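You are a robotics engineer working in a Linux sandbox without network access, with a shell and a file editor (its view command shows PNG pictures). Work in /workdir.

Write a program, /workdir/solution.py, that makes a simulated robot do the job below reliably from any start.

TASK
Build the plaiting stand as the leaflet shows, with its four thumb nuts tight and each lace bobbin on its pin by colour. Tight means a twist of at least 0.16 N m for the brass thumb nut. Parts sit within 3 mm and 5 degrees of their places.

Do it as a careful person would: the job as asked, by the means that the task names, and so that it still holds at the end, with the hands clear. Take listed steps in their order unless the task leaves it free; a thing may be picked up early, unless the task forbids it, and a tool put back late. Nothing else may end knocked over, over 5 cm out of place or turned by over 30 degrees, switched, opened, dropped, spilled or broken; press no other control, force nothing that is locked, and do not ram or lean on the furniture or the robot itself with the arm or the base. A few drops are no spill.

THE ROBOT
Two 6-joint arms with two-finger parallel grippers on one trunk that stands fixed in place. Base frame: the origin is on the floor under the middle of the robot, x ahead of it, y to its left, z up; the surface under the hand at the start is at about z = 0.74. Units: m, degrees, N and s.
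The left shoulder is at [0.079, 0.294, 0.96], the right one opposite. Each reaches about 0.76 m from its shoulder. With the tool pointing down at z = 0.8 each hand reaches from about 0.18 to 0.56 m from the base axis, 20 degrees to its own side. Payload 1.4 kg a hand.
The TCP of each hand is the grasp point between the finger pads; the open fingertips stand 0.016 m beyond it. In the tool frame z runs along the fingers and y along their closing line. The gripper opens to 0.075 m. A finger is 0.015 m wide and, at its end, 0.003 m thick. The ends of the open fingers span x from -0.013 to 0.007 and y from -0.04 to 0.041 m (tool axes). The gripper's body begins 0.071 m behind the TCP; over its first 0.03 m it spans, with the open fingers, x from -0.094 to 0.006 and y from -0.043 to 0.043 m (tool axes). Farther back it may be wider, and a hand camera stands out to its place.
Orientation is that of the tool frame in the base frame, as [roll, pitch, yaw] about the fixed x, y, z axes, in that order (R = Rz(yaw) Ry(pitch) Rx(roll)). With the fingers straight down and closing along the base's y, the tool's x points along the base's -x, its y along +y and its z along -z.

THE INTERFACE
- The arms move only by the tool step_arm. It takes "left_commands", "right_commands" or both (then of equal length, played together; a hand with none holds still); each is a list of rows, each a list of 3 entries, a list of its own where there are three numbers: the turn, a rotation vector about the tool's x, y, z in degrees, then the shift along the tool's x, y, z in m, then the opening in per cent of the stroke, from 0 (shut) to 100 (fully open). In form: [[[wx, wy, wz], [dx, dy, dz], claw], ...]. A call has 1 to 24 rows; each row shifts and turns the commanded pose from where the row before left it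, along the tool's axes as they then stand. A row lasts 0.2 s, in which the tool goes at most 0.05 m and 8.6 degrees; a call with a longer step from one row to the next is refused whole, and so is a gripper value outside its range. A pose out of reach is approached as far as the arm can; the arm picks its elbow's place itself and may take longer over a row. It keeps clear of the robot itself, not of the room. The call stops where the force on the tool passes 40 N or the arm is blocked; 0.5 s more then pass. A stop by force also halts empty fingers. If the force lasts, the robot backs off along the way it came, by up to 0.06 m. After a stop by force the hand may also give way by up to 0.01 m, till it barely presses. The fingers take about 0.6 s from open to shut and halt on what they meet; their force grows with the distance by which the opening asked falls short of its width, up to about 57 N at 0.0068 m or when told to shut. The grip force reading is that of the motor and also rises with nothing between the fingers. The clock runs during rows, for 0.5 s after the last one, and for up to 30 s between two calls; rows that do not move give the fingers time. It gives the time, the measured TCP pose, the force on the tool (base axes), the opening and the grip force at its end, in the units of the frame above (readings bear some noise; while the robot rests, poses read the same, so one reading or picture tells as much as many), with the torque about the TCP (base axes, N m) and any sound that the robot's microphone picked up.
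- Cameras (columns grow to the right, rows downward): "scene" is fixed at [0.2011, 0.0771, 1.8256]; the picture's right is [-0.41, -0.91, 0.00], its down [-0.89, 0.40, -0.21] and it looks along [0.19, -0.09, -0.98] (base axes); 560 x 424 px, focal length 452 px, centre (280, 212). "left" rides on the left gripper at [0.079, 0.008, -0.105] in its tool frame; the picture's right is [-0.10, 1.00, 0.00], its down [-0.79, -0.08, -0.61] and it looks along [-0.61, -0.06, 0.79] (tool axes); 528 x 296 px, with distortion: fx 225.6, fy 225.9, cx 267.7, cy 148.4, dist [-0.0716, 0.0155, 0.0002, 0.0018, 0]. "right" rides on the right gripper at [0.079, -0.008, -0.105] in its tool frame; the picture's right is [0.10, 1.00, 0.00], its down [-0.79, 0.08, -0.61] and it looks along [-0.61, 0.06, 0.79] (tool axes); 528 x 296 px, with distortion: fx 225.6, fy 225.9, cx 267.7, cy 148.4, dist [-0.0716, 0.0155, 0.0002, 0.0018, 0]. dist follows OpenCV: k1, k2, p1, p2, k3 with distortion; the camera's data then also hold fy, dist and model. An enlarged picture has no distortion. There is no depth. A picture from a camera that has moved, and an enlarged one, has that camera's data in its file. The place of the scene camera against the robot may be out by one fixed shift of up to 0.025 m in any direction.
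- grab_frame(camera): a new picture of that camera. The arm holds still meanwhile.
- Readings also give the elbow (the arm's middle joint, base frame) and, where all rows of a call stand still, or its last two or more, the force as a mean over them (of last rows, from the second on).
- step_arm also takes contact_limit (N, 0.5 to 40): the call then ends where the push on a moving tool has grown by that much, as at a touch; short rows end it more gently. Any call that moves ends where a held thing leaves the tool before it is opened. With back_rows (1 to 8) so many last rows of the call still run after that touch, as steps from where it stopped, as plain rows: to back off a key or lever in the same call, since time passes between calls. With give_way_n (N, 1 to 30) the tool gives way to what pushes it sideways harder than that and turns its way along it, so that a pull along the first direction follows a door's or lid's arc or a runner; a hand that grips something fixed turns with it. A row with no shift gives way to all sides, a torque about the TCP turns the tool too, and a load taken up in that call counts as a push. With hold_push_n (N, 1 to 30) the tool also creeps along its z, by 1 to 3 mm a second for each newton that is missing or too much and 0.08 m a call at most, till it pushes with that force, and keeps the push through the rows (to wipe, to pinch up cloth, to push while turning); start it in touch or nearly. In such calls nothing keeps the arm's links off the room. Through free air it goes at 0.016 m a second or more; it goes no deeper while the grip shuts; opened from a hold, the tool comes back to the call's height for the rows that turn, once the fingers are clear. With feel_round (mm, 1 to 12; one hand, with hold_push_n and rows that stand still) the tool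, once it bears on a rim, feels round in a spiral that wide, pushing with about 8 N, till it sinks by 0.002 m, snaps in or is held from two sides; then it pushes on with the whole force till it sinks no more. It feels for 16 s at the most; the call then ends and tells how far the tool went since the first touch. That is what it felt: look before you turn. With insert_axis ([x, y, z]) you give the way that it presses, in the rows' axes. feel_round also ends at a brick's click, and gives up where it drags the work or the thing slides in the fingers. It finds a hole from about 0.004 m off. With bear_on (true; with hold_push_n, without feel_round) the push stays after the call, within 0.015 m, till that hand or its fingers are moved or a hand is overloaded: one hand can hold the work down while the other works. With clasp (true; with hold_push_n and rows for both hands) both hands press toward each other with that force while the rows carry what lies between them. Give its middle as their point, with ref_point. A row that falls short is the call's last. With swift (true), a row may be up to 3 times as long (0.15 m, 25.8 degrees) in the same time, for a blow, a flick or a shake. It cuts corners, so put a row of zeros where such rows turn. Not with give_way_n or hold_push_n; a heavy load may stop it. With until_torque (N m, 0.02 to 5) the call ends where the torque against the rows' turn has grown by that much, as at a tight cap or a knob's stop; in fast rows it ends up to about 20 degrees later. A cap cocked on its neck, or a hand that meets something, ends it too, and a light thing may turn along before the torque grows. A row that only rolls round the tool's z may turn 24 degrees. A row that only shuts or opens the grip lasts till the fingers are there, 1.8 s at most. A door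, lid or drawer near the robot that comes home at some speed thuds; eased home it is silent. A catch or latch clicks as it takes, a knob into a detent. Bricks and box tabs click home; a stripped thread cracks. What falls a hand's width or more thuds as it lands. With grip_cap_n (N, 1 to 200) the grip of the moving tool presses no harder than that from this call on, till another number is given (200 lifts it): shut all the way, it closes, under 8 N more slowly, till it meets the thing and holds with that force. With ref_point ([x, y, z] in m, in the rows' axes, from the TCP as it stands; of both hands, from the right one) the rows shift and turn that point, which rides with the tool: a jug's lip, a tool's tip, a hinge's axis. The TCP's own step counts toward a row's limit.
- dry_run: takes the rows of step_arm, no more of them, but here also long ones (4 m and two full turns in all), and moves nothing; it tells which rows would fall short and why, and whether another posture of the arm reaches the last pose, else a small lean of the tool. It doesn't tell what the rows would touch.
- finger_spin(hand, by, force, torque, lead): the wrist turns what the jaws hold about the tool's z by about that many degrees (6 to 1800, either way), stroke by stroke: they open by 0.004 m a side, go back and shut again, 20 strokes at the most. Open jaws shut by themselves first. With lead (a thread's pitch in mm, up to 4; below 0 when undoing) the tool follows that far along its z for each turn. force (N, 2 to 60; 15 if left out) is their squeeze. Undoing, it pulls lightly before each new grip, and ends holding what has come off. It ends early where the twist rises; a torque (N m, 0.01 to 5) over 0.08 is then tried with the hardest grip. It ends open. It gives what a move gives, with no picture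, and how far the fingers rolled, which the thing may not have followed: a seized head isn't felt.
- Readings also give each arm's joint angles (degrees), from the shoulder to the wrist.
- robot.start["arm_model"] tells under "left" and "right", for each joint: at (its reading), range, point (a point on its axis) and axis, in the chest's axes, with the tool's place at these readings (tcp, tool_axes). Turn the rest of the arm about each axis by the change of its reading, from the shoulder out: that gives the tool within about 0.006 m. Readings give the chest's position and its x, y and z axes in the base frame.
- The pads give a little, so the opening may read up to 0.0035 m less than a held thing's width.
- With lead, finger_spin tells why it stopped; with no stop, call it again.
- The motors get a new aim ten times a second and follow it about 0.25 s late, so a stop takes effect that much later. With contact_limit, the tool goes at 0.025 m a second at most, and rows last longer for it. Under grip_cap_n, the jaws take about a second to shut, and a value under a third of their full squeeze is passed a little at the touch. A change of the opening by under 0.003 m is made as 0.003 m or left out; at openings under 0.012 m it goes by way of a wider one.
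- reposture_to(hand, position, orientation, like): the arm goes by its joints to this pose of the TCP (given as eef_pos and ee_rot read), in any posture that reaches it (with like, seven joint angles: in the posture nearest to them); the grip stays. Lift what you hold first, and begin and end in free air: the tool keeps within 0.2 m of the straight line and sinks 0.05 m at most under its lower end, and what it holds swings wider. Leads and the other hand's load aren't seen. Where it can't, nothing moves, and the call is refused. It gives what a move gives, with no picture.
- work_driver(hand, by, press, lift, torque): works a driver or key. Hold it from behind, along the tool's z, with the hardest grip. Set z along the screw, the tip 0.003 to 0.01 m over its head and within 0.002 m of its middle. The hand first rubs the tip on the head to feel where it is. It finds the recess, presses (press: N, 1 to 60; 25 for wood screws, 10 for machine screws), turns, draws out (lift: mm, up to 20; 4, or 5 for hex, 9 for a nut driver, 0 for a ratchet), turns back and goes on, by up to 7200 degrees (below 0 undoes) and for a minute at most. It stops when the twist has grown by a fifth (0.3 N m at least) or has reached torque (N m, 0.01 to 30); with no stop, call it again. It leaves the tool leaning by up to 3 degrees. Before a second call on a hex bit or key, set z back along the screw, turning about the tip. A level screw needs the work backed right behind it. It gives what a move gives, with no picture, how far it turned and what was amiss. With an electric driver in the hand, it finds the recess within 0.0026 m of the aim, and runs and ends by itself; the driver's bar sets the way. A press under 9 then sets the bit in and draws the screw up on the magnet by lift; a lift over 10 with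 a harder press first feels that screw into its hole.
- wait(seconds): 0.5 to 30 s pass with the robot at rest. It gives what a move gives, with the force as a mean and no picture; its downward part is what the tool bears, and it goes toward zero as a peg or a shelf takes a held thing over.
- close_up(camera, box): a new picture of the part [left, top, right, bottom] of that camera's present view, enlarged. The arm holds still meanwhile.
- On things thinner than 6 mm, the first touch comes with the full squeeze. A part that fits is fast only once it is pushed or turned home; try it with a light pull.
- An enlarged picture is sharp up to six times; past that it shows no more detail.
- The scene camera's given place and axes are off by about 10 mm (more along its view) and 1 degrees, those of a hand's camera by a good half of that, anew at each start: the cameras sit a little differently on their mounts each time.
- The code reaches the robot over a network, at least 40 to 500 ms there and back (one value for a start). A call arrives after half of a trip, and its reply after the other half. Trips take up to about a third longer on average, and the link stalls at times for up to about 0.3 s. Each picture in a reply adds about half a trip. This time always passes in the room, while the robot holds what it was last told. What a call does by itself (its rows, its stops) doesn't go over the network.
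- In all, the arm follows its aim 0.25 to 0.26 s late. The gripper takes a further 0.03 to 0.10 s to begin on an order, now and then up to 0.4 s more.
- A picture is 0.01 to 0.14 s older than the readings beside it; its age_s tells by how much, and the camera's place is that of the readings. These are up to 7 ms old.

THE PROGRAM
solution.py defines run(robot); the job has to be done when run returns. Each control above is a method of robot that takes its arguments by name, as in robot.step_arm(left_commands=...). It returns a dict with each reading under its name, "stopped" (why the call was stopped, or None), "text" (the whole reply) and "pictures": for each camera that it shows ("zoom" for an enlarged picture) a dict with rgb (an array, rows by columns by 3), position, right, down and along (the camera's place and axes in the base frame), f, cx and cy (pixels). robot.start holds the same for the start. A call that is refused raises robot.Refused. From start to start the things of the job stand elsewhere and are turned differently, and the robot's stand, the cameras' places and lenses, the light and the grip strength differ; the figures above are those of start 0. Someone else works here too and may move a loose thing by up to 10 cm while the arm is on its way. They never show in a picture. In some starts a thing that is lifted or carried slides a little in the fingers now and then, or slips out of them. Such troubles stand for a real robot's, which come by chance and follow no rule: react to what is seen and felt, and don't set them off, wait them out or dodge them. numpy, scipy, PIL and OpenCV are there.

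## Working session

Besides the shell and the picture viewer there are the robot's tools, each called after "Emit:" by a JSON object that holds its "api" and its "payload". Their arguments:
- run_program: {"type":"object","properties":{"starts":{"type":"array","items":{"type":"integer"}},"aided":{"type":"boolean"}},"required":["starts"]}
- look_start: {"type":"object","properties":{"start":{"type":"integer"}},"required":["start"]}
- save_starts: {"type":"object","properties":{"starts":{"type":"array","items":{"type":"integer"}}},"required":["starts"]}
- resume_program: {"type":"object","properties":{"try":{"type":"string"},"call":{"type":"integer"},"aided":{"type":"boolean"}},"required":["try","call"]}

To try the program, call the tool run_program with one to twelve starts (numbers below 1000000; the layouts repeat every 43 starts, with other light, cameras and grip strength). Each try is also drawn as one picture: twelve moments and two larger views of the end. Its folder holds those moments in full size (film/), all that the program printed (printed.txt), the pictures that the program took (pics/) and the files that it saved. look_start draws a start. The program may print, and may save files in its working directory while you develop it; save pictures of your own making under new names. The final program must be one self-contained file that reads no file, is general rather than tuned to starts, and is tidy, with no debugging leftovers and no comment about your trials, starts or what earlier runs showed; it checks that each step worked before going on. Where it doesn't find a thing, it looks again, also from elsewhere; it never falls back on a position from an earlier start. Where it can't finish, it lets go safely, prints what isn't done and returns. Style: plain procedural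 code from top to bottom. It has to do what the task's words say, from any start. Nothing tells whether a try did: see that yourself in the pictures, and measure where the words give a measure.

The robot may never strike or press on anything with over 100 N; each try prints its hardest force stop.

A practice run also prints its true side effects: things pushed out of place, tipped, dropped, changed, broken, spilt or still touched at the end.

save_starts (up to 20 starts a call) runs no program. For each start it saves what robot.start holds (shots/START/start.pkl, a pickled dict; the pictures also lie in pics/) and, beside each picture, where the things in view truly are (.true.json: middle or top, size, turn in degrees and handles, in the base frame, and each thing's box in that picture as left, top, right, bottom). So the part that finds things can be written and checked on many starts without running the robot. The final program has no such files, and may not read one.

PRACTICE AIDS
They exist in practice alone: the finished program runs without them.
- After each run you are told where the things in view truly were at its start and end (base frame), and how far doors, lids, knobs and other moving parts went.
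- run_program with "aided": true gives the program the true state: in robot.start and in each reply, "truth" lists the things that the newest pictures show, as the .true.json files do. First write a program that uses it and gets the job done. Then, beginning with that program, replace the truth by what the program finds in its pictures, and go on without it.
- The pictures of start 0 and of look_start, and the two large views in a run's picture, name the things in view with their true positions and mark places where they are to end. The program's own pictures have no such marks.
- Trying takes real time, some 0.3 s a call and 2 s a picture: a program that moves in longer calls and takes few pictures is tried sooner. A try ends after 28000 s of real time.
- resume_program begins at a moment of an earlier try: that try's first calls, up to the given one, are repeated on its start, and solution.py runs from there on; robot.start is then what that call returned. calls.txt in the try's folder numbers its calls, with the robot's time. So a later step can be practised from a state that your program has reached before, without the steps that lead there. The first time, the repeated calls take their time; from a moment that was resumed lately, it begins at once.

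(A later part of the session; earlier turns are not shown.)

```bash
cd /workdir; d=$(ls -d runs/* | tail -1); cat $d/printed.txt | cut -c1-400; ls $d/pics
```

```text
zero 0.8 [0.3283, 0.2198, 0.9853] [-179.2, 0.6, -180.0] [-0.9, -0.2, 0.2] [0.01, 0.01, -0.01] [14.1, 10.3, 0.0, 92.1, 76.8, 89.4, 14.1] None [] 0.72
time_s: 0.8
left_eef_pos: [0.3283, 0.2198, 0.9853]
left_ee_rot: [-179.2, 0.6, -180.0]
left_force: [-0.9, -0.2, 0.2]
left_mean force: [0.05, 0.02, 0.14]
left_moment: [0.01, 0.01, -0.01]
left_finger_gap: 0.075
left_grip_force: 0.0
left_joint angles: [14.1, 10.3, 0.0, 92.1, 76.8, 89.4, 14.1]
left_elbow: [0.1251, 0.2841, 1.2201]
right_eef_pos: [0.2773, -0.4425, 1.0208]
right_ee_rot: [-179.7, 0.2, 179.9]
right_force: [0.1, -0.3, -0.5]
right_mean force: [0.34, 0.47, 0.13]
right_moment: [0.03, 0.01, 0.03]
right_finger_gap: 0.075
right_grip_force: 0.1
right_joint angles: [-28.5, 5.9, 0.0, 89.0, 84.7, 90.2, -28.4]
right_elbow: [0.1011, -0.3231, 1.223]
left joints allow a turn about the tool's z of: [140.0, -110.0]
chest position: [-0.0, -0.0002, 0.9602]
chest axes: [[1.0, 0.0, 0.0], [0.0, 1.0, 0.0], [0.0, 0.0, 1.0]]
dict_keys(['stopped', 'text', 'time_s', 'left_eef_pos', 'left_ee_rot', 'left_force', 'left_mean force', 'left_moment', 'left_finger_gap', 'left_grip_force', 'left_joint angles', 'left_elbow', 'right_eef_pos', 'right_ee_rot', 'right_force', 'right_mean force', 'right_moment', 'right_finger_gap', 'right_grip_force', 'right_joint angles', 'right_elbow', "left joints allow a turn about the tool's z of
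zero 1.5 [0.3283, 0.2198, 0.9853] [-179.2, 0.6, -180.0] [-0.3, 0.7, -0.1] [-0.02, 0.02, 0.0] [14.1, 10.3, 0.0, 92.1, 76.8, 89.4, 14.1] None [] 0.69
zero 2.3 [0.3283, 0.2198, 0.9853] [-179.2, 0.6, -180.0] [0.8, 0.9, -0.2] [0.0, -0.02, 0.0] [14.1, 10.3, 0.0, 92.1, 76.8, 89.4, 14.1] None [] 0.6
zero 3.0 [0.3283, 0.2198, 0.9853] [-179.2, 0.6, -180.0] [0.0, -0.7, -0.7] [-0.01, -0.03, -0.01] [14.1, 10.3, 0.0, 92.1, 76.8, 89.4, 14.1] None [] 0.61
move 4.4 [0.4077, 0.2177, 0.9085] [-179.2, 0.8, 180.0] [-1.8, 0.2, -0.5] [-0.01, 0.0, 0.0] [11.6, 28.9, 0.0, 84.4, 65.7, 89.4, 11.5] None [] 1.1
zero 5.2 [0.4077, 0.2179, 0.9086] [-179.2, 0.8, 180.0] [-2.6, 0.3, 0.3] [0.03, -0.03, 0.0] [11.6, 28.9, 0.0, 84.4, 65.7, 89.4, 11.5] None [] 0.64
zero 5.9 [0.4077, 0.2179, 0.9086] [-179.2, 0.8, 180.0] [-1.9, 0.8, -0.2] [-0.01, 0.02, 0.03] [11.5, 28.9, 0.0, 84.4, 65.8, 89.4, 11.5] None [] 1.33
zero 6.7 [0.4078, 0.218, 0.9086] [-179.2, 0.8, 180.0] [-1.6, 0.6, -0.5] [0.02, 0.0, 0.0] [11.5, 28.9, 0.0, 84.4, 65.8, 89.4, 11.5] None [] 0.61
ax0 1 7.5 [0.4079, 0.2179, 0.9088] [-179.2, 0.9, 180.0] [-0.4, 0.2, 1.1] [0.02, -0.04, 0.0] [11.6, 28.8, 0.0, 84.4, 65.8, 89.4, 11.5] None [] 0.63
ax0 1 8.2 [0.408, 0.2177, 0.9088] [-179.2, 0.9, 180.0] [0.2, -0.3, -0.2] [-0.01, -0.01, 0.05] [11.6, 28.9, 0.0, 84.4, 65.8, 89.4, 11.5] None [] 0.66
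ax0 1 9.0 [0.4079, 0.2178, 0.9088] [-179.2, 0.9, 180.0] [-0.1, -0.4, 0.3] [0.04, -0.01, 0.01] [11.6, 28.9, 0.0, 84.4, 65.8, 89.4, 11.5] None [] 0.61
ax0 1 9.8 [0.4066, 0.218, 0.9075] [-179.2, 0.6, -180.0] [0.1, -0.7, 0.6] [0.01, 0.0, 0.0] [11.6, 28.9, 0.0, 84.8, 65.7, 89.4, 11.6] None [] 0.67
ax0 1 10.7 [0.4052, 0.2184, 0.9059] [-179.3, 0.4, 180.0] [0.2, -0.6, 0.2] [0.0, 0.02, 0.03] [11.6, 28.9, 0.0, 85.1, 65.5, 89.4, 11.6] None [] 0.68
ax0 1 11.4 [0.403, 0.2187, 0.903] [-179.4, 0.0, 180.0] [1.2, -0.1, 0.8] [0.0, 0.0, 0.0] [11.6, 28.8, 0.0, 85.9, 65.2, 89.4, 11.6] None [] 1.16
ax0 1 12.2 [0.4018, 0.2186, 0.9028] [-179.4, 0.0, 179.9] [2.4, 0.2, 1.1] [-0.01, 0.0, 0.01] [11.6, 28.7, 0.0, 86.2, 65.1, 89.4, 11.6] None [] 0.63
ax0 1 12.9 [0.4011, 0.2181, 0.9024] [-179.4, -0.1, 179.9] [2.5, -0.3, -0.5] [-0.01, 0.01, -0.03] [11.7, 28.5, 0.0, 86.6, 64.9, 89.4, 11.6] None [] 0.62
ax0 -1 13.7 [0.401, 0.2193, 0.9022] [-179.4, -0.1, 180.0] [1.6, -0.4, -0.4] [-0.05, -0.02, 0.02] [11.6, 28.5, 0.0, 86.6, 64.9, 89.4, 11.6] None [] 0.64
ax0 -1 14.4 [0.4013, 0.2188, 0.9024] [-179.4, -0.1, 179.9] [-1.6, 0.3, -0.9] [0.02, -0.01, 0.01] [11.7, 28.5, 0.0, 86.5, 64.9, 89.4, 11.6] None [] 0.67
ax0 -1 15.2 [0.4026, 0.2185, 0.9035] [-179.3, 0.2, 179.9] [-3.2, 0.5, -0.3] [0.01, -0.03, 0.02] [11.7, 28.5, 0.0, 86.2, 65.0, 89.4, 11.6] None [] 0.69
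ax0 -1 16.0 [0.4052, 0.2179, 0.9062] [-179.2, 0.7, 179.9] [-1.6, -0.1, -1.0] [0.01, -0.02, 0.03] [11.6, 28.5, 0.0, 85.5, 65.1, 89.4, 11.6] None [] 0.67
ax0 -1 16.7 [0.4054, 0.2182, 0.9063] [-179.2, 0.7, -180.0] [-2.1, -0.7, -0.9] [-0.02, -0.01, -0.03] [11.6, 28.5, 0.0, 85.5, 65.1, 89.4, 11.6] None [] 1.13
ax0 -1 17.5 [0.4063, 0.2179, 0.9066] [-179.2, 0.8, -180.0] [-1.8, 0.0, -1.2] [-0.01, -0.02, -0.02] [11.6, 28.6, 0.0, 85.3, 65.1, 89.4, 11.6] None [] 0.63
ax0 -1 18.2 [0.4077, 0.218, 0.9073] [-179.2, 1.0, -180.0] [-2.0, 0.3, -0.5] [-0.03, 0.0, 0.0] [11.6, 28.7, 0.0, 84.9, 65.2, 89.4, 11.5] None [] 0.64
ax0 -1 19.0 [0.4085, 0.2179, 0.9081] [-179.1, 1.0, -180.0] [-3.1, 0.8, -1.1] [0.0, -0.01, 0.0] [11.5, 28.8, 0.0, 84.5, 65.4, 89.4, 11.5] None [] 0.65
ax1 1 19.8 [0.4098, 0.218, 0.9093] [-179.1, 1.1, -180.0] [-1.5, 0.0, 0.1] [0.01, 0.01, 0.01] [11.5, 29.0, 0.0, 84.0, 65.8, 89.4, 11.5] None [] 0.71
ax1 1 20.5 [0.41, 0.2181, 0.9092] [-179.1, 1.1, -180.0] [-1.1, -0.5, 0.5] [0.06, 0.02, 0.04] [11.5, 29.0, 0.0, 84.0, 65.7, 89.4, 11.5] None [] 0.63
ax1 1 21.3 [0.4101, 0.22, 0.9093] [-179.1, 1.1, -180.0] [0.2, -0.2, 1.2] [0.01, -0.01, 0.02] [11.2, 29.0, 0.0, 84.0, 65.7, 89.4, 11.2] None [] 0.62
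ax1 1 22.0 [0.4103, 0.2207, 0.9094] [-179.1, 1.1, -180.0] [-0.9, 0.2, -0.3] [0.01, 0.03, 0.02] [11.1, 29.0, 0.0, 84.0, 65.7, 89.4, 11.1] None [] 1.15
ax1 1 22.8 [0.4107, 0.2212, 0.9092] [-179.1, 1.2, -180.0] [0.4, 1.4, 1.1] [0.0, 0.01, -0.02] [11.0, 29.0, 0.0, 84.1, 65.6, 89.4, 11.0] None [] 0.61
ax1 1 23.6 [0.4105, 0.2226, 0.9087] [-179.2, 1.1, -180.0] [-0.5, -0.5, -0.7] [0.0, 0.03, 0.0] [10.8, 29.0, 0.0, 84.2, 65.6, 89.4, 10.9] None [] 0.64
ax1 1 24.3 [0.4106, 0.2234, 0.9088] [-179.2, 1.1, -180.0] [-0.4, 0.0, -0.1] [0.03, 0.0, 0.01] [10.8, 29.0, 0.0, 84.2, 65.7, 89.4, 10.8] None [] 0.61
ax1 1 25.1 [0.4111, 0.2237, 0.9087] [-179.1, 1.2, -180.0] [-0.2, 0.1, 0.7] [-0.01, 0.04, 0.0] [10.7, 29.0, 0.0, 84.2, 65.5, 89.4, 10.7] None [] 0.58
ax1 -1 25.8 [0.4109, 0.2235, 0.9087] [-179.2, 1.1, -180.0] [-1.1, 0.6, -0.3] [-0.01, 0.04, 0.02] [10.7, 29.0, 0.0, 84.2, 65.6, 89.4, 10.8] None [] 0.6
ax1 -1 26.6 [0.4109, 0.2231, 0.9088] [-179.2, 1.1, -180.0] [0.6, -0.4, 1.0] [-0.01, 0.01, -0.02] [10.8, 29.0, 0.0, 84.2, 65.6, 89.4, 10.8] None [] 0.6
ax1 -1 27.3 [0.4106, 0.2229, 0.9088] [-179.2, 1.1, -180.0] [-0.5, 0.2, -0.1] [-0.01, 0.01, 0.05] [10.8, 29.0, 0.0, 84.1, 65.6, 89.4, 10.8] None [] 1.18
ax1 -1 28.1 [0.4104, 0.2215, 0.9089] [-179.1, 1.1, 179.8] [1.3, -0.5, 0.8] [0.02, 0.04, -0.03] [11.0, 29.0, 0.0, 84.1, 65.6, 89.4, 10.8] None [] 0.65
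ax1 -1 28.9 [0.4102, 0.2218, 0.9087] [-179.2, 1.1, 179.9] [0.0, 0.2, 0.1] [-0.02, 0.0, 0.01] [11.0, 29.0, 0.0, 84.1, 65.7, 89.4, 10.8] None [] 0.63
ax1 -1 29.6 [0.4101, 0.2213, 0.9086] [-179.2, 1.0, 179.8] [-1.9, 0.5, -0.6] [-0.02, 0.01, 0.0] [11.0, 29.0, 0.0, 84.1, 65.7, 89.4, 10.9] None [] 0.62
ax1 -1 30.4 [0.41, 0.2209, 0.9077] [-179.2, 1.0, 179.9] [-2.3, 0.1, -0.7] [0.0, 0.02, 0.01] [11.1, 29.1, 0.0, 84.1, 65.6, 89.4, 11.0] None [] 0.62
ax1 -1 31.1 [0.4096, 0.2188, 0.9079] [-179.2, 0.9, 179.9] [-1.3, 1.5, -0.3] [0.01, 0.0, 0.0] [11.4, 29.2, 0.0, 84.1, 65.6, 89.4, 11.3] None [] 0.6
ax2 1 31.9 [0.4096, 0.2188, 0.9079] [-179.2, 1.0, 179.9] [-0.5, 0.7, 0.3] [0.0, 0.01, 0.03] [11.4, 29.2, 0.0, 84.1, 65.6, 89.4, 11.3] None [] 0.63
ax2 1 32.6 [0.41, 0.2188, 0.9079] [-179.2, 1.0, 179.9] [-0.7, 0.5, 1.3] [0.01, 0.0, -0.02] [11.4, 29.2, 0.0, 84.1, 65.6, 89.4, 11.3] None [] 1.16
ax2 1 33.4 [0.4103, 0.2189, 0.9076] [-179.1, 1.1, 179.9] [-0.7, 0.6, 0.8] [0.0, 0.01, -0.03] [11.4, 29.2, 0.0, 84.1, 65.5, 89.4, 11.3] None [] 0.59
ax2 1 34.1 [0.4104, 0.2189, 0.9063] [-179.1, 1.1, 179.9] [0.1, 0.4, 0.6] [0.02, 0.04, -0.02] [11.4, 29.2, 0.0, 84.4, 65.1, 89.4, 11.3] None [] 0.65
ax2 1 34.9 [0.4105, 0.2188, 0.9061] [-179.1, 1.2, 179.9] [1.2, 0.5, 0.1] [-0.01, 0.01, 0.01] [11.4, 29.2, 0.0, 84.4, 65.1, 89.4, 11.3] None [] 0.63
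ax2 1 35.7 [0.4106, 0.2186, 0.9042] [-179.1, 1.2, 179.9] [0.3, 1.1, 0.2] [-0.01, 0.02, -0.06] [11.4, 29.2, 0.0, 84.8, 64.6, 89.4, 11.3] None [] 0.65
ax2 1 36.4 [0.4098, 0.2191, 0.9029] [-179.1, 1.1, 179.9] [0.2, -0.4, 1.3] [0.02, 0.01, 0.01] [11.3, 29.2, 0.0, 85.2, 64.3, 89.4, 11.2] None [] 0.65
ax2 1 37.2 [0.4101, 0.2193, 0.9021] [-179.1, 1.1, 179.9] [0.1, -0.7, 0.2] [-0.02, 0.02, -0.02] [11.3, 29.3, 0.0, 85.2, 64.2, 89.4, 11.2] None [] 0.63
ax2 -1 37.9 [0.4099, 0.2193, 0.9022] [-179.1, 1.1, 179.9] [-0.6, 0.1, 0.7] [0.02, -0.02, -0.04] [11.3, 29.3, 0.0, 85.2, 64.3, 89.4, 11.2] None [] 1.13
ax2 -1 38.7 [0.4097, 0.2194, 0.9023] [-179.2, 1.0, 179.9] [-1.1, 0.2, 0.0] [-0.01, -0.02, -0.06] [11.3, 29.3, 0.0, 85.2, 64.4, 89.4, 11.2] None [] 0.62
ax2 -1 39.5 [0.4094, 0.2193, 0.9023] [-179.2, 0.9, 179.9] [-0.3, -0.2, 0.1] [0.02, 0.01, -0.02] [11.3, 29.3, 0.0, 85.1, 64.5, 89.4, 11.2] None [] 0.62
ax2 -1 40.2 [0.4086, 0.2199, 0.9026] [-179.2, 0.7, 179.9] [-1.5, 0.9, -0.4] [-0.02, -0.04, 0.01] [11.3, 29.3, 0.0, 85.1, 64.7, 89.4, 11.2] None [] 0.61
ax2 -1 41.0 [0.4086, 0.2197, 0.9026] [-179.2, 0.7, 179.9] [-0.9, 0.4, -0.5] [-0.02, -0.04, -0.01] [11.3, 29.3, 0.0, 85.1, 64.7, 89.4, 11.2] None [] 0.59
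ax2 -1 41.7 [0.4082, 0.2197, 0.9031] [-179.2, 0.6, 179.9] [-2.0, 0.4, 0.4] [0.0, 0.01, 0.03] [11.3, 29.3, 0.0, 85.0, 64.9, 89.4, 11.2] None [] 0.62
ax2 -1 42.5 [0.4078, 0.2194, 0.904] [-179.3, 0.5, 179.9] [-3.3, 1.0, -0.8] [0.02, -0.01, 0.0] [11.4, 29.3, 0.0, 84.9, 65.2, 89.4, 11.3] None [] 0.64
ax2 -1 43.2 [0.4086, 0.2195, 0.9052] [-179.2, 0.7, 179.9] [-1.4, 0.4, -1.0] [0.02, -0.01, -0.01] [11.3, 29.3, 0.0, 84.6, 65.4, 89.4, 11.2] None [] 1.19
wait 48.8 [0.4089, 0.2195, 0.9054] [-179.2, 0.7, 179.9] [-2.1, -0.3, -0.6] [-0.01, 0.01, 0.03] [11.4, 29.3, 0.0, 84.5, 65.4, 89.4, 11.2] None [] 3.74
taken dict_keys(['stopped', 'text', 'taken', 'truth', 'pictures']) 1.536940097808838
2.96 times; it has an f, cx and cy of its own 1.0460209846496582
{'position': array([0.3283, 0.2305, 1.0095]), 'right': array([ 0.0994,  0.995 , -0.0126]), 'down': array([ 0.779 , -0.0699,  0.6232]), 'along': array([ 0.6192, -0.0717, -0.7819]), 'f': 667.4, 'cx': 263.7, 'cy': 146.3, 'age_s': 0.021, 'rgb': (296, 528, 3)}
['plaiting stand foot', 'brass counterweight', 'brass counterweight', 'stand leg', 'stand leg', 'stand leg', 'stand leg', 'round stand top', 'white lace guide', 'red lace bobbin', 'red lace bobbin', 'black lace bobbin', 'black lace bobbin', 'teal lace bobbin', 'teal lace bobbin', 'orange lace bobbin']
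1.38 times; it has an f, cx and cy of its own 0.7831504344940186
{'position': array([0.3283, 0.2305, 1.0095]), 'right': array([ 0.0994,  0.995 , -0.0126]), 'down': array([ 0.779 , -0.0699,  0.6232]), 'along': array([ 0.6192, -0.0717, -0.7819]), 'f': 311.4, 'cx': 268.0, 'cy': 153.0, 'age_s': 0.025, 'rgb': (296, 528, 3)}
0.91 times; it has an f, cx and cy of its own 0.7546288967132568
{'position': array([0.3283, 0.2305, 1.0095]), 'right': array([ 0.0994,  0.995 , -0.0126]), 'down': array([ 0.779 , -0.0699,  0.6232]), 'along': array([ 0.6192, -0.0717, -0.7819]), 'f': 206.3, 'cx': 269.7, 'cy': 148.6, 'age_s': 0.038, 'rgb': (296, 528, 3)}
{'stopped': None, 'text': 'left hand would fall short: row 1 (row 1: joint 4 at its end (1 is at the shoulder); short by 0.1 m and 0.0 degrees; no clear posture reaches the last pose from here; it does with the tool turned by [0.0, -30.0, 0.0] degrees about the base axes)', 'left hand would fall short': 'row 1 (row 1: joint 4 at its end (1 is at the shoulder); short by 0.1 m and 0.0 degrees; no cl
000_left.json
000_left.png
000_right.json
000_right.png
000_scene.json
000_scene.png
067_left.json
067_left.png
068_zoom.json
068_zoom.png
069_zoom.json
069_zoom.png
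070_zoom.json
070_zoom.png
```

```bash
mkdir -p /workdir/dev; cd /workdir/dev; cat > kin0.py <<'EOF'
import numpy as np, pickle
from scipy.spatial.transform import Rotation as Rot
for i in (0,1,5):
  s=pickle.load(open(f'/workdir/shots/{i}/start.pkl','rb'))
  for h in ('left','right'):
    m=s['arm_model'][h]
    P=np.array(m['point']);A=np.array(m['axis']);q=np.array(m['at']);T=np.array(m['tcp']);X=np.array(m['tool_axes'])
    # go back to reference config q=(0,0,0,90,90,90,0)
    ref=np.array([0,0,0,90,90,90,0.])
    P=P.copy();A=A.copy()
    for j in range(7):
        if j==2: continue
        R=Rot.from_rotvec(A[j]/np.linalg.norm(A[j])*np.radians(ref[j]-q[j])).as_matrix()
        P[j+1:]=(P[j+1:]-P[j])@R.T+P[j]; A[j+1:]=A[j+1:]@R.T; T=R@(T-P[j])+P[j]; X=X@R.T
    np.set_printoptions(precision=4,suppress=True,linewidth=200)
    print(h,P.tolist() if 0 else P.ravel(),'\n',A.ravel(),'\n',T,X.ravel())
EOF
python3 kin0.py
```

```text
left [ 0.06    0.3    -0.0409  0.08    0.3     0.      0.08    0.3     0.      0.08    0.3     0.264   0.325   0.2999  0.324   0.3646  0.3     0.25    0.325   0.3     0.2147] 
 [ 0.      0.     -1.      0.      1.      0.      0.      0.      0.      0.      1.      0.      0.      1.      0.      1.     -0.     -0.0001  0.0001  0.      1.    ] 
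 [0.281  0.3    0.0837] [-1.     -0.0001  0.0002 -0.      1.     -0.     -0.0001 -0.     -1.    ]
right [ 0.06   -0.3    -0.0409  0.08   -0.3     0.      0.08   -0.3     0.      0.08   -0.2999  0.264   0.325  -0.3     0.324   0.3645 -0.3     0.25    0.325  -0.3     0.2147] 
 [ 0.      0.      1.     -0.      1.      0.      0.      0.      0.     -0.      1.      0.     -0.      1.      0.     -1.     -0.0001 -0.0002  0.0002 -0.     -1.    ] 
 [ 0.281  -0.3     0.0837] [-1.     -0.0001 -0.0002 -0.0001  1.     -0.      0.0002 -0.     -1.    ]
left [ 0.06    0.3    -0.0409  0.08    0.3    -0.      0.08    0.3    -0.      0.08    0.2999  0.264   0.325   0.3     0.3241  0.3645  0.3001  0.25    0.325   0.3     0.2147] 
 [ 0.      0.     -1.     -0.0001  1.      0.      0.      0.      0.     -0.0001  1.     -0.     -0.0001  1.     -0.      1.      0.0001  0.0002 -0.0002 -0.0001  1.    ] 
 [0.281  0.3    0.0838] [-1.     -0.     -0.0002 -0.0001  1.      0.0001  0.0002  0.0001 -1.    ]
right [ 0.06   -0.3    -0.0409  0.08   -0.2999  0.      0.08   -0.2999  0.      0.08   -0.3     0.264   0.3251 -0.3     0.324   0.3645 -0.3     0.25    0.325  -0.3     0.2147] 
 [ 0.      0.      1.     -0.0001  0.9999  0.      0.      0.      0.     -0.0001  0.9999  0.     -0.0001  0.9999  0.     -1.     -0.0001  0.     -0.      0.     -1.    ] 
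 [ 0.281  -0.3     0.0837] [-1.      0.0001  0.      0.      1.     -0.     -0.      0.     -1.    ]
left [ 0.06    0.3    -0.0409  0.08    0.3     0.      0.08    0.3     0.      0.08    0.3     0.264   0.325   0.3     0.324   0.3645  0.3     0.25    0.325   0.3001  0.2147] 
 [ 0.      0.     -1.     -0.0001  1.      0.      0.      0.      0.     -0.0001  1.      0.     -0.0001  1.      0.      1.      0.0001 -0.0001  0.0001 -0.      1.    ] 
 [0.281  0.3001 0.0837] [-1.     -0.0001  0.0001 -0.      1.      0.     -0.0001  0.     -1.    ]
right [ 0.06   -0.3    -0.0409  0.08   -0.3     0.      0.08   -0.3     0.      0.08   -0.3     0.264   0.325  -0.3     0.324   0.3646 -0.3     0.25    0.325  -0.3     0.2147] 
 [ 0.      0.      1.      0.0001  1.      0.      0.      0.      0.      0.0001  1.     -0.      0.0001  1.     -0.     -1.      0.0001 -0.      0.0001  0.     -1.    ] 
 [ 0.281  -0.3     0.0837] [-1.      0.     -0.0001  0.      1.      0.      0.0001  0.     -1.    ]
```

```bash
cd /workdir/dev; cat > kin.py <<'EOF'
import numpy as np
from scipy.spatial.transform import Rotation as Rot
SIDE={'left':1.0,'right':-1.0}
LIM=np.array([[-148,173],[-88,118],[2,175],[-88,88],[2,178],[-118,118.]])
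UP=np.array([0,0,1.])
def rx(a): a=np.radians(a);c,s=np.cos(a),np.sin(a);return np.array([[1,0,0],[0,c,-s],[0,s,c]])
def ry(a): a=np.radians(a);c,s=np.cos(a),np.sin(a);return np.array([[c,0,s],[0,1,0],[-s,0,c]])
def rz(a): a=np.radians(a);c,s=np.cos(a),np.sin(a);return np.array([[c,-s,0],[s,c,0],[0,0,1]])
DOWN=np.diag([-1.,1,-1])
def pose(R,p):
    T=np.eye(4);T[:3,:3]=R;T[:3,3]=p;return T
def fk(hand,q):
    s=SIDE[hand]
    R=rz(-s*q[0]); p=np.array([0.06,0.3*s,0.96])+R@[0.02,0,0]
    R=R@ry(q[1]); p=p+R@[0,0,0.264]
    R=R@ry(q[2]-90); p=p+R@[0.245,0,0.06]
    R=R@ry(q[3]-90); p=p+R@[0,0,-0.074]
    R=R@rx(s*(q[4]-90))@rz(s*q[5])@DOWN
    return pose(R,p+R@[0.044,0,0.1663])
def ik(hand,T):
    s=SIDE[hand];R=T[:3,:3]
    w=T[:3,3]-R@[0.044,0,0.1663]-[0.06,0.3*s,0.96]
    az=np.degrees(np.arctan2(w[1],w[0]))
    M=rz(-az)@R@DOWN
    u=M[:,2]
    pitch=np.degrees(np.arctan2(u[0],u[2]))
    roll=-np.degrees(np.arcsin(np.clip(u[1],-1,1)))
    N=(ry(pitch)@rx(roll)).T@M
    spin=np.degrees(np.arctan2(N[1,0],N[0,0]))
    r=np.hypot(w[0],w[1])-0.02+0.074*np.sin(np.radians(pitch)); z=w[2]+0.074*np.cos(np.radians(pitch))
    a,b=0.264,np.hypot(0.245,0.06); d=np.hypot(r,z)
    if d>=a+b or d<0.05: return None
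    q2=np.degrees(np.arctan2(r,z)-np.arccos((a*a+d*d-b*b)/(2*a*d)))
    bend=np.degrees(np.pi-np.arccos((a*a+b*b-d*d)/(2*a*b)))
    q3=bend+np.degrees(np.arctan2(0.06,0.245))
    q4=pitch-q2-(q3-90)+90
    return np.array([-s*az,q2,q3,q4,90+s*roll,s*spin])
def margin(q):
    if q is None: return -99
    return min((q-LIM[:,0]).min(),(LIM[:,1]-q).min(),q[2]-13.8-15)
def tool(p,yaw=0,tilt=0):
    return pose(rz(yaw)@ry(-tilt)@DOWN,p)
if __name__=='__main__':
    import pickle
    np.set_printoptions(precision=4,suppress=True,linewidth=200)
    for i in range(4):
        s=pickle.load(open(f'/workdir/shots/{i}/start.pkl','rb'))
        for h in SIDE:
            q=np.delete(s[h+'_joint angles'],2)
            T=pose(Rot.from_euler('xyz',s[h+'_ee_rot'],degrees=True).as_matrix(),s[h+'_eef_pos'])
            print(fk(h,q)[:3,3]-T[:3,3], ik(h,T)-q)
    q=np.array([20,30,80,50,60,40.]);print(ik('left',fk('left',q)),ik('right',fk('right',q)))
    for yaw in (0,45,90,115):
      print('yaw',yaw)
      for z in (0.76,0.80,0.85,0.90,0.93,0.96,1.0):
        row=[]
        for tilt in (0,10,20,30,40,50):
            ok=[r for r in np.arange(0.1,0.8,0.002) if margin(ik('right',tool([0.06+r,-0.3,z],yaw,tilt)))>2]
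            row.append(f'{ok[0]:.3f}-{ok[-1]:.3f}' if ok else '    -    ')
        print(z,row)
EOF
python3 kin.py
```

```text
[ 0.     -0.0002 -0.0003] [-0.0174 -0.0559  0.0047  0.0109  0.0201 -0.0168]
[ 0.0001 -0.0003  0.0001] [ 0.0137 -0.0287  0.0577 -0.0158 -0.0614  0.0121]
[ 0.0004  0.0001 -0.0003] [ 0.0168 -0.0543 -0.0021  0.0794 -0.0295  0.0169]
[-0.0002 -0.0002  0.0002] [ 0.0492 -0.0242  0.0741 -0.0687 -0.0315 -0.0508]
[ 0.0002 -0.0001  0.0001] [-0.0035 -0.0521  0.0748 -0.0213  0.0168 -0.0036]
[-0.0004 -0.     -0.    ] [ 0.0392  0.0394 -0.0542 -0.0195  0.0185  0.0384]
[ 0.     -0.0002  0.0002] [-0.0245  0.0103  0.0399 -0.0107 -0.0051 -0.025 ]
[-0.0004 -0.     -0.0002] [ 0.0769  0.0175 -0.0579 -0.0233  0.0519  0.0742]
[20. 30. 80. 50. 60. 40.] [20. 30. 80. 50. 60. 40.]
yaw 0
0.76 ['0.100-0.484', '0.102-0.526', '0.146-0.568', '0.192-0.610', '0.234-0.650', '0.270-0.686']
0.8 ['0.100-0.480', '0.100-0.520', '0.110-0.564', '0.166-0.606', '0.220-0.648', '0.266-0.684']
0.85 ['0.100-0.468', '0.100-0.510', '0.100-0.554', '0.100-0.598', '0.116-0.640', '0.228-0.680']
0.9 ['0.100-0.448', '0.100-0.494', '0.100-0.538', '0.100-0.582', '0.100-0.628', '0.140-0.668']
0.93 ['0.100-0.428', '0.100-0.480', '0.100-0.524', '0.100-0.570', '0.100-0.616', '0.124-0.660']
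0.96 ['0.100-0.398', '0.100-0.466', '0.100-0.510', '0.100-0.556', '0.100-0.604', '0.100-0.650']
1.0 ['0.110-0.338', '0.100-0.428', '0.100-0.486', '0.100-0.534', '0.100-0.584', '0.100-0.632']
yaw 45
0.76 ['0.100-0.496', '0.102-0.526', '0.132-0.556', '0.156-0.586', '0.174-0.614', '0.182-0.640']
0.8 ['0.100-0.492', '0.100-0.522', '0.100-0.552', '0.116-0.582', '0.136-0.610', '0.108-0.638']
0.85 ['0.100-0.480', '0.100-0.510', '0.100-0.540', '0.100-0.572', '0.100-0.602', '0.108-0.630']
0.9 ['0.100-0.460', '0.100-0.494', '0.100-0.524', '0.100-0.556', '0.100-0.588', '0.108-0.620']
0.93 ['0.100-0.440', '0.100-0.482', '0.100-0.512', '0.100-0.544', '0.100-0.576', '0.116-0.610']
0.96 ['0.100-0.410', '0.100-0.460', '0.100-0.496', '0.100-0.530', '0.108-0.564', '0.128-0.598']
1.0 ['0.120-0.350', '0.100-0.418', '0.100-0.470', '0.108-0.506', '0.126-0.542', '0.144-0.578']
yaw 90
0.76 ['0.100-0.526', '0.104-0.528', '0.100-0.526', '0.108-0.522', '0.196-0.514', '0.318-0.504']
0.8 ['0.100-0.522', '0.100-0.522', '0.100-0.522', '0.108-0.518', '0.196-0.510', '0.318-0.500']
0.85 ['0.100-0.510', '0.100-0.512', '0.100-0.510', '0.108-0.506', '0.196-0.498', '0.318-0.478']
0.9 ['0.100-0.490', '0.100-0.490', '0.100-0.488', '0.108-0.480', '0.196-0.466', '0.318-0.440']
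0.93 ['0.100-0.470', '0.100-0.468', '0.100-0.464', '0.108-0.456', '0.196-0.438', '0.318-0.398']
0.96 ['0.100-0.440', '0.100-0.438', '0.114-0.432', '0.142-0.420', '0.196-0.392', '    -    ']
1.0 ['0.148-0.380', '0.156-0.376', '0.184-0.362', '0.242-0.322', '    -    ', '    -    ']
yaw 115
0.76 ['0.116-0.546', '0.104-0.528', '    -    ', '    -    ', '    -    ', '    -    ']
0.8 ['0.100-0.540', '0.100-0.524', '    -    ', '    -    ', '    -    ', '    -    ']
0.85 ['0.100-0.530', '0.100-0.510', '    -    ', '    -    ', '    -    ', '    -    ']
0.9 ['0.100-0.510', '0.100-0.480', '    -    ', '    -    ', '    -    ', '    -    ']
0.93 ['0.100-0.488', '0.100-0.454', '    -    ', '    -    ', '    -    ', '    -    ']
0.96 ['0.104-0.460', '0.122-0.416', '    -    ', '    -    ', '    -    ', '    -    ']
1.0 ['0.168-0.400', '0.220-0.320', '    -    ', '    -    ', '    -    ', '    -    ']
```

```bash
cd /workdir/dev; cat > mot.py <<'EOF'
import numpy as np
from kin import *
class S: pass
st=S()
def read(r,hand):
    return pose(Rot.from_euler('xyz',r[hand+'_ee_rot'],degrees=True).as_matrix(),r[hand+'_eef_pos'])
def init(robot):
    st.robot=robot; st.r=robot.start
    st.cmd={h:read(robot.start,h) for h in SIDE}; st.claw={h:100. for h in SIDE}
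def rowto(A,B,claw):
    D=np.linalg.inv(A)@B
    return [np.degrees(Rot.from_matrix(D[:3,:3]).as_rotvec()).tolist(),D[:3,3].tolist(),float(claw)]
def line(A,B,step=0.03,turn=6):
    w=Rot.from_matrix(A[:3,:3].T@B[:3,:3]).as_rotvec()
    n=int(max(1,np.ceil(np.linalg.norm(B[:3,3]-A[:3,3])/step),np.ceil(np.degrees(np.linalg.norm(w))/turn)))
    return [pose(A[:3,:3]@Rot.from_rotvec(w*k/n).as_matrix(),A[:3,3]+(B[:3,3]-A[:3,3])*k/n) for k in range(1,n+1)]
def play(hand,Ts,claw=None,**kw):
    if claw is not None: st.claw[hand]=claw
    for i in range(0,len(Ts),24):
        rows=[]
        for T in Ts[i:i+24]:
            rows.append(rowto(st.cmd[hand],T,st.claw[hand])); st.cmd[hand]=T
        st.r=st.robot.step_arm(**{hand+'_commands':rows},**kw)
        if st.r['stopped']:
            print('stopped',st.r['stopped']); st.cmd[hand]=read(st.r,hand); break
    return st.r
def go(hand,*Ts,claw=None,step=0.03,**kw):
    A=st.cmd[hand];P=[]
    for T in Ts:
        P+=line(A,T,step);A=T
    return play(hand,P,claw,**kw)
def proj(pic,P):
    d=np.asarray(P,float)-pic['position']
    z=d@pic['along'];x=d@pic['right']/z;y=d@pic['down']/z
    if 'dist' in pic:
        k1,k2,p1,p2,k3=pic['dist'];r2=x*x+y*y;k=1+k1*r2+k2*r2*r2+k3*r2**3
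        x,y=x*k+2*p1*x*y+p2*(r2+2*x*x),y*k+p1*(r2+2*y*y)+2*p2*x*y
    return np.stack([pic['cx']+pic['f']*x,pic['cy']+pic.get('fy',pic['f'])*y],-1)
def zoom(cam,uv,mag):
    W,H=(560,424) if cam=='scene' else (528,296)
    w,h=W/mag/2,H/mag/2
    u=np.clip(uv[0],w,W-w);v=np.clip(uv[1],h,H-h)
    return st.robot.close_up(camera=cam,box=[int(round(u-w)),int(round(v-h)),int(round(u+w)),int(round(v+h))])['pictures']['zoom']
def grab(cam):
    return st.robot.grab_frame(camera=cam)['pictures'][cam]
EOF
cat > /workdir/solution.py <<'EOF'
import sys; sys.path.insert(0,'/workdir/dev')
from mot import *
import time
def run(robot):
    print('t0',time.time())
    init(robot)
    T={}
    for t in robot.start['truth']: T.setdefault(t['name'],[]).append(np.array(t['centre']))
    foot=T['plaiting stand foot'][0]; top=T['round stand top'][0]
    def shots(hand,pts,mag):
        p=grab(hand)
        for P in pts: zoom(hand,proj(p,P),mag)
    go('left',tool([0.25,0.45,0.98],30,0))
    sc=robot.start['pictures']['scene']
    for dx in (-0.14,0.0):
        for dy in (0.24,0.03,-0.18):
            zoom('scene',proj(sc,foot+[dx,dy,-0.03]),4)
    go('left',tool([foot[0]-0.02,foot[1],0.95],0,20),tool([foot[0]-0.03,foot[1],0.85],0,20))
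    shots('left',[foot,foot+[-0.034,0.034,0]],3)
    shots('left',[foot+[0,0,0.02],foot+[-0.034,0.034,-0.005]],6)
    go('left',tool([top[0]-0.05,top[1],0.85],0,0))
    shots('left',[top,top+[-0.05,0.03,0]],3)
    shots('left',[top+[-0.065,0.027,0.005],top+[-0.034,0.034,0]],6)
    g=T['white lace guide'][0]
    go('left',tool([g[0],g[1],0.85],0,0),tool([g[0],g[1],0.80],0,20))
    shots('left',[g],3)
    go('left',tool([g[0],g[1],0.85],0,0),tool([0.3,0.3,0.95]))
    leg=T['stand leg'][2]
    go('right',tool([leg[0]-0.1,leg[1],0.96],0,20),tool([leg[0]-0.04,leg[1],0.92],0,30))
    shots('right',[leg+[0,0,0.055],leg+[0,0,-0.05]],6)
    b=T['teal lace bobbin'][1]
    go('right',tool([b[0],b[1],0.92],30,30),tool([b[0],b[1],0.82],30,30))
    shots('right',[b],6)
    b=T['brass counterweight'][0]
    go('right',tool([b[0],b[1],0.82],30,20),tool([b[0],b[1],0.79],30,20))
    shots('right',[b],4)
    print('t1',time.time())
EOF
```

```text
(no output)
```

Emit:
{"api": "run_program", "payload": {"starts": [1,13,0], "aided": true}}

```text
start 1: the program ran to its end; ended at 24 s after 35 calls; force stops 0; side effects: none; picture: runs/005_start1/film.png
truly, at the start (base frame, m): plaiting stand foot middle [0.503, 0.115, 0.784], turned -90.0 degrees; brass counterweight middle [0.373, -0.049, 0.76], turned -76.0 degrees; brass counterweight middle [0.307, 0.005, 0.76], turned -170.0 degrees; stand leg middle [0.589, -0.029, 0.823], turned -90.0 degrees; stand leg middle [0.589, -0.081, 0.823], turned -90.0 degrees; stand leg middle [0.589, -0.133, 0.823], turned -90.0 degrees; stand leg middle [0.589, -0.185, 0.823], turned -90.0 degrees; round stand top middle [0.527, 0.346, 0.784], turned -90.0 degrees; white lace guide middle [0.312, 0.176, 0.764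], turned -102.0 degrees; red lace bobbin middle [0.447, -0.077, 0.771], turned -125.0 degrees; red lace bobbin middle [0.504, -0.134, 0.771], turned -90.0 degrees; black lace bobbin middle [0.486, 0.001, 0.771], turned -144.0 degrees; black lace bobbin middle [0.434, -0.191, 0.771], turned -90.0 degrees; teal lace bobbin middle [0.521, -0.281, 0.757], turned -168.0 degrees; teal lace bobbin middle [0.434, -0.02, 0.771], turned -90.0 degrees; orange lace bobbin middle [0.434, -0.134, 0.771], turned -90.0 degrees
truly, at the end (base frame, m): plaiting stand foot middle [0.503, 0.115, 0.784], turned -90.0 degrees; brass counterweight middle [0.373, -0.049, 0.76], turned -76.0 degrees; brass counterweight middle [0.307, 0.005, 0.76], turned -170.0 degrees; stand leg middle [0.589, -0.029, 0.823], turned -90.0 degrees; stand leg middle [0.589, -0.081, 0.823], turned -90.0 degrees; stand leg middle [0.589, -0.133, 0.823], turned -90.0 degrees; stand leg middle [0.589, -0.185, 0.823], turned -90.0 degrees; round stand top middle [0.527, 0.346, 0.784], turned -90.0 degrees; white lace guide middle [0.312, 0.175, 0.764], turned -102.0 degrees; red lace bobbin middle [0.447, -0.077, 0.771], turned -125.0 degrees; red lace bobbin middle [0.504, -0.134, 0.771], turned -90.0 degrees; black lace bobbin middle [0.486, 0.001, 0.771], turned -144.0 degrees; black lace bobbin middle [0.434, -0.191, 0.771], turned -90.0 degrees; teal lace bobbin middle [0.521, -0.281, 0.757], turned -168.0 degrees; teal lace bobbin middle [0.434, -0.02, 0.771], turned -90.0 degrees; orange lace bobbin middle [0.434, -0.134, 0.771], turned -90.0 degrees
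t0 1798161303.3977983
t1 1798161346.806693

start 13: the program ran to its end; ended at 44 s after 35 calls; force stops 0; side effects: none; picture: runs/005_start13/film.png
truly, at the start (base frame, m): plaiting stand foot middle [0.395, 0.015, 0.784], turned -90.0 degrees; brass counterweight middle [0.211, 0.037, 0.76], turned -161.0 degrees; brass counterweight middle [0.219, -0.139, 0.76], turned 51.0 degrees; stand leg middle [0.48, -0.13, 0.823], turned -90.0 degrees; stand leg middle [0.48, -0.182, 0.823], turned -90.0 degrees; stand leg middle [0.48, -0.234, 0.823], turned -90.0 degrees; stand leg middle [0.48, -0.286, 0.823], turned -90.0 degrees; round stand top middle [0.42, 0.245, 0.784], turned -90.0 degrees; white lace guide middle [0.218, 0.126, 0.764], turned 179.0 degrees; red lace bobbin middle [0.325, -0.177, 0.771], turned -90.0 degrees; red lace bobbin middle [0.43, -0.237, 0.771], turned -49.0 degrees; black lace bobbin middle [0.391, -0.092, 0.771], turned 176.0 degrees; black lace bobbin middle [0.335, -0.372, 0.757], turned 111.0 degrees; teal lace bobbin middle [0.42, -0.295, 0.771], turned -49.0 degrees; teal lace bobbin middle [0.344, -0.136, 0.771], turned 11.0 degrees; orange lace bobbin middle [0.325, -0.234, 0.771], turned -90.0 degrees
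truly, at the end (base frame, m): plaiting stand foot middle [0.395, 0.015, 0.784], turned -90.0 degrees; brass counterweight middle [0.211, 0.037, 0.76], turned -161.0 degrees; stand leg middle [0.48, -0.13, 0.823], turned -90.0 degrees; stand leg middle [0.48, -0.182, 0.823], turned -90.0 degrees; stand leg middle [0.48, -0.234, 0.823], turned -90.0 degrees; stand leg middle [0.48, -0.286, 0.823], turned -90.0 degrees; round stand top middle [0.42, 0.245, 0.784], turned -90.0 degrees; white lace guide middle [0.243, 0.191, 0.764], turned 176.0 degrees; red lace bobbin middle [0.325, -0.177, 0.771], turned -90.0 degrees; red lace bobbin middle [0.43, -0.237, 0.771], turned -49.0 degrees; black lace bobbin middle [0.391, -0.092, 0.771], turned 175.0 degrees; black lace bobbin middle [0.335, -0.372, 0.757], turned 111.0 degrees; teal lace bobbin middle [0.42, -0.295, 0.771], turned -49.0 degrees; teal lace bobbin middle [0.344, -0.136, 0.771], turned 11.0 degrees; orange lace bobbin middle [0.325, -0.234, 0.771], turned -90.0 degrees; orange lace bobbin middle [0.395, -0.177, 0.771], turned -90.0 degrees
t0 1798161303.6442535
t1 1798161364.4626913

start 0: the program ran to its end; ended at 34 s after 35 calls; force stops 0; side effects: none; picture: runs/005_start0/film.png
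truly, at the start (base frame, m): plaiting stand foot middle [0.445, 0.165, 0.784], turned -90.0 degrees; brass counterweight middle [0.278, 0.414, 0.76], turned 176.0 degrees; brass counterweight middle [0.272, -0.023, 0.76], turned 21.0 degrees; stand leg middle [0.53, 0.02, 0.823], turned -90.0 degrees; stand leg middle [0.53, -0.032, 0.823], turned -90.0 degrees; stand leg middle [0.53, -0.084, 0.823], turned -90.0 degrees; stand leg middle [0.53, -0.136, 0.823], turned -90.0 degrees; round stand top middle [0.47, 0.395, 0.784], turned -90.0 degrees; white lace guide middle [0.304, 0.18, 0.764], turned -90.0 degrees; red lace bobbin middle [0.375, -0.027, 0.771], turned -90.0 degrees; red lace bobbin middle [0.458, -0.118, 0.771], turned 31.0 degrees; black lace bobbin middle [0.445, 0.03, 0.771], turned -90.0 degrees; black lace bobbin middle [0.406, -0.236, 0.757], turned -122.0 degrees; teal lace bobbin middle [0.423, -0.169, 0.771], turned -158.0 degrees; teal lace bobbin middle [0.375, 0.03, 0.771], turned -90.0 degrees; orange lace bobbin middle [0.375, -0.084, 0.771], turned -90.0 degrees
truly, at the end (base frame, m): plaiting stand foot middle [0.445, 0.165, 0.784], turned -90.0 degrees; brass counterweight middle [0.278, 0.414, 0.76], turned 176.0 degrees; brass counterweight middle [0.272, -0.023, 0.76], turned 21.0 degrees; stand leg middle [0.53, 0.02, 0.823], turned -90.0 degrees; stand leg middle [0.53, -0.032, 0.823], turned -90.0 degrees; stand leg middle [0.53, -0.084, 0.823], turned -90.0 degrees; stand leg middle [0.53, -0.136, 0.823], turned -90.0 degrees; round stand top middle [0.47, 0.395, 0.784], turned -90.0 degrees; white lace guide middle [0.304, 0.18, 0.764], turned -90.0 degrees; red lace bobbin middle [0.375, -0.027, 0.771], turned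 -90.0 degrees; red lace bobbin middle [0.458, -0.118, 0.771], turned 31.0 degrees; black lace bobbin middle [0.445, 0.03, 0.771], turned -90.0 degrees; black lace bobbin middle [0.406, -0.236, 0.757], turned -122.0 degrees; teal lace bobbin middle [0.423, -0.169, 0.771], turned -158.0 degrees; teal lace bobbin middle [0.375, 0.03, 0.771], turned -90.0 degrees; orange lace bobbin middle [0.375, -0.084, 0.771], turned -90.0 degrees
t0 1798161303.4029431
t1 1798161353.7751884
```

```bash
cd /workdir/dev; cat > mont.py <<'EOF'
import sys,glob
from PIL import Image, ImageDraw
def mont(fs,out,cols=3,scale=1.0):
    ims=[Image.open(f).convert('RGB') for f in fs]
    w=int(max(i.width for i in ims)*scale);h=int(max(i.height for i in ims)*scale)
    W=Image.new('RGB',(w*cols,h*((len(ims)+cols-1)//cols)))
    for j,(i,f) in enumerate(zip(ims,fs)):
        if scale!=1: i=i.resize((int(i.width*scale),int(i.height*scale)),Image.LANCZOS)
        ImageDraw.Draw(i).text((2,2),'/'.join(f.split('/')[-3::2]) if '/pics/' in f else '/'.join(f.split('/')[-2:]),fill=(255,255,0))
        W.paste(i,((j%cols)*w,(j//cols)*h))
    W.save(out)
if __name__=='__main__':
    mont(sys.argv[4:],sys.argv[1],int(sys.argv[2]),float(sys.argv[3]))
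EOF
cd ../runs; ls 005_start1/pics/*.png | tr '\n' ' '; python3 ../dev/mont.py /tmp/a.png 3 1 $(ls 005_start1/pics/*.png | sed -n 4,9p);  python3 ../dev/mont.py /tmp/b.png 3 1 $(ls 005_start1/pics/*.png | sed -n 10,24p); python3 ../dev/mont.py /tmp/c.png 3 1 $(ls 005_start1/pics/*.png | sed -n 25,34p)
```

```text
005_start1/pics/000_left.png 005_start1/pics/000_right.png 005_start1/pics/000_scene.png 005_start1/pics/002_zoom.png 005_start1/pics/003_zoom.png 005_start1/pics/004_zoom.png 005_start1/pics/005_zoom.png 005_start1/pics/006_zoom.png 005_start1/pics/007_zoom.png 005_start1/pics/010_left.png 005_start1/pics/011_zoom.png 005_start1/pics/012_zoom.png 005_start1/pics/013_left.png 005_start1/pics/014_zoom.png 005_start1/pics/015_zoom.png 005_start1/pics/017_left.png 005_start1/pics/018_zoom.png 005_start1/pics/019_zoom.png 005_start1/pics/020_left.png 005_start1/pics/021_zoom.png 005_start1/pics/022_zoom.png 005_start1/pics/025_left.png 005_start1/pics/026_zoom.png 005_start1/pics/030_right.png 005_start1/pics/031_zoom.png 005_start1/pics/032_zoom.png 005_start1/pics/034_right.png 005_start1/pics/035_zoom.png 005_start1/pics/037_right.png 005_start1/pics/038_zoom.png 
```

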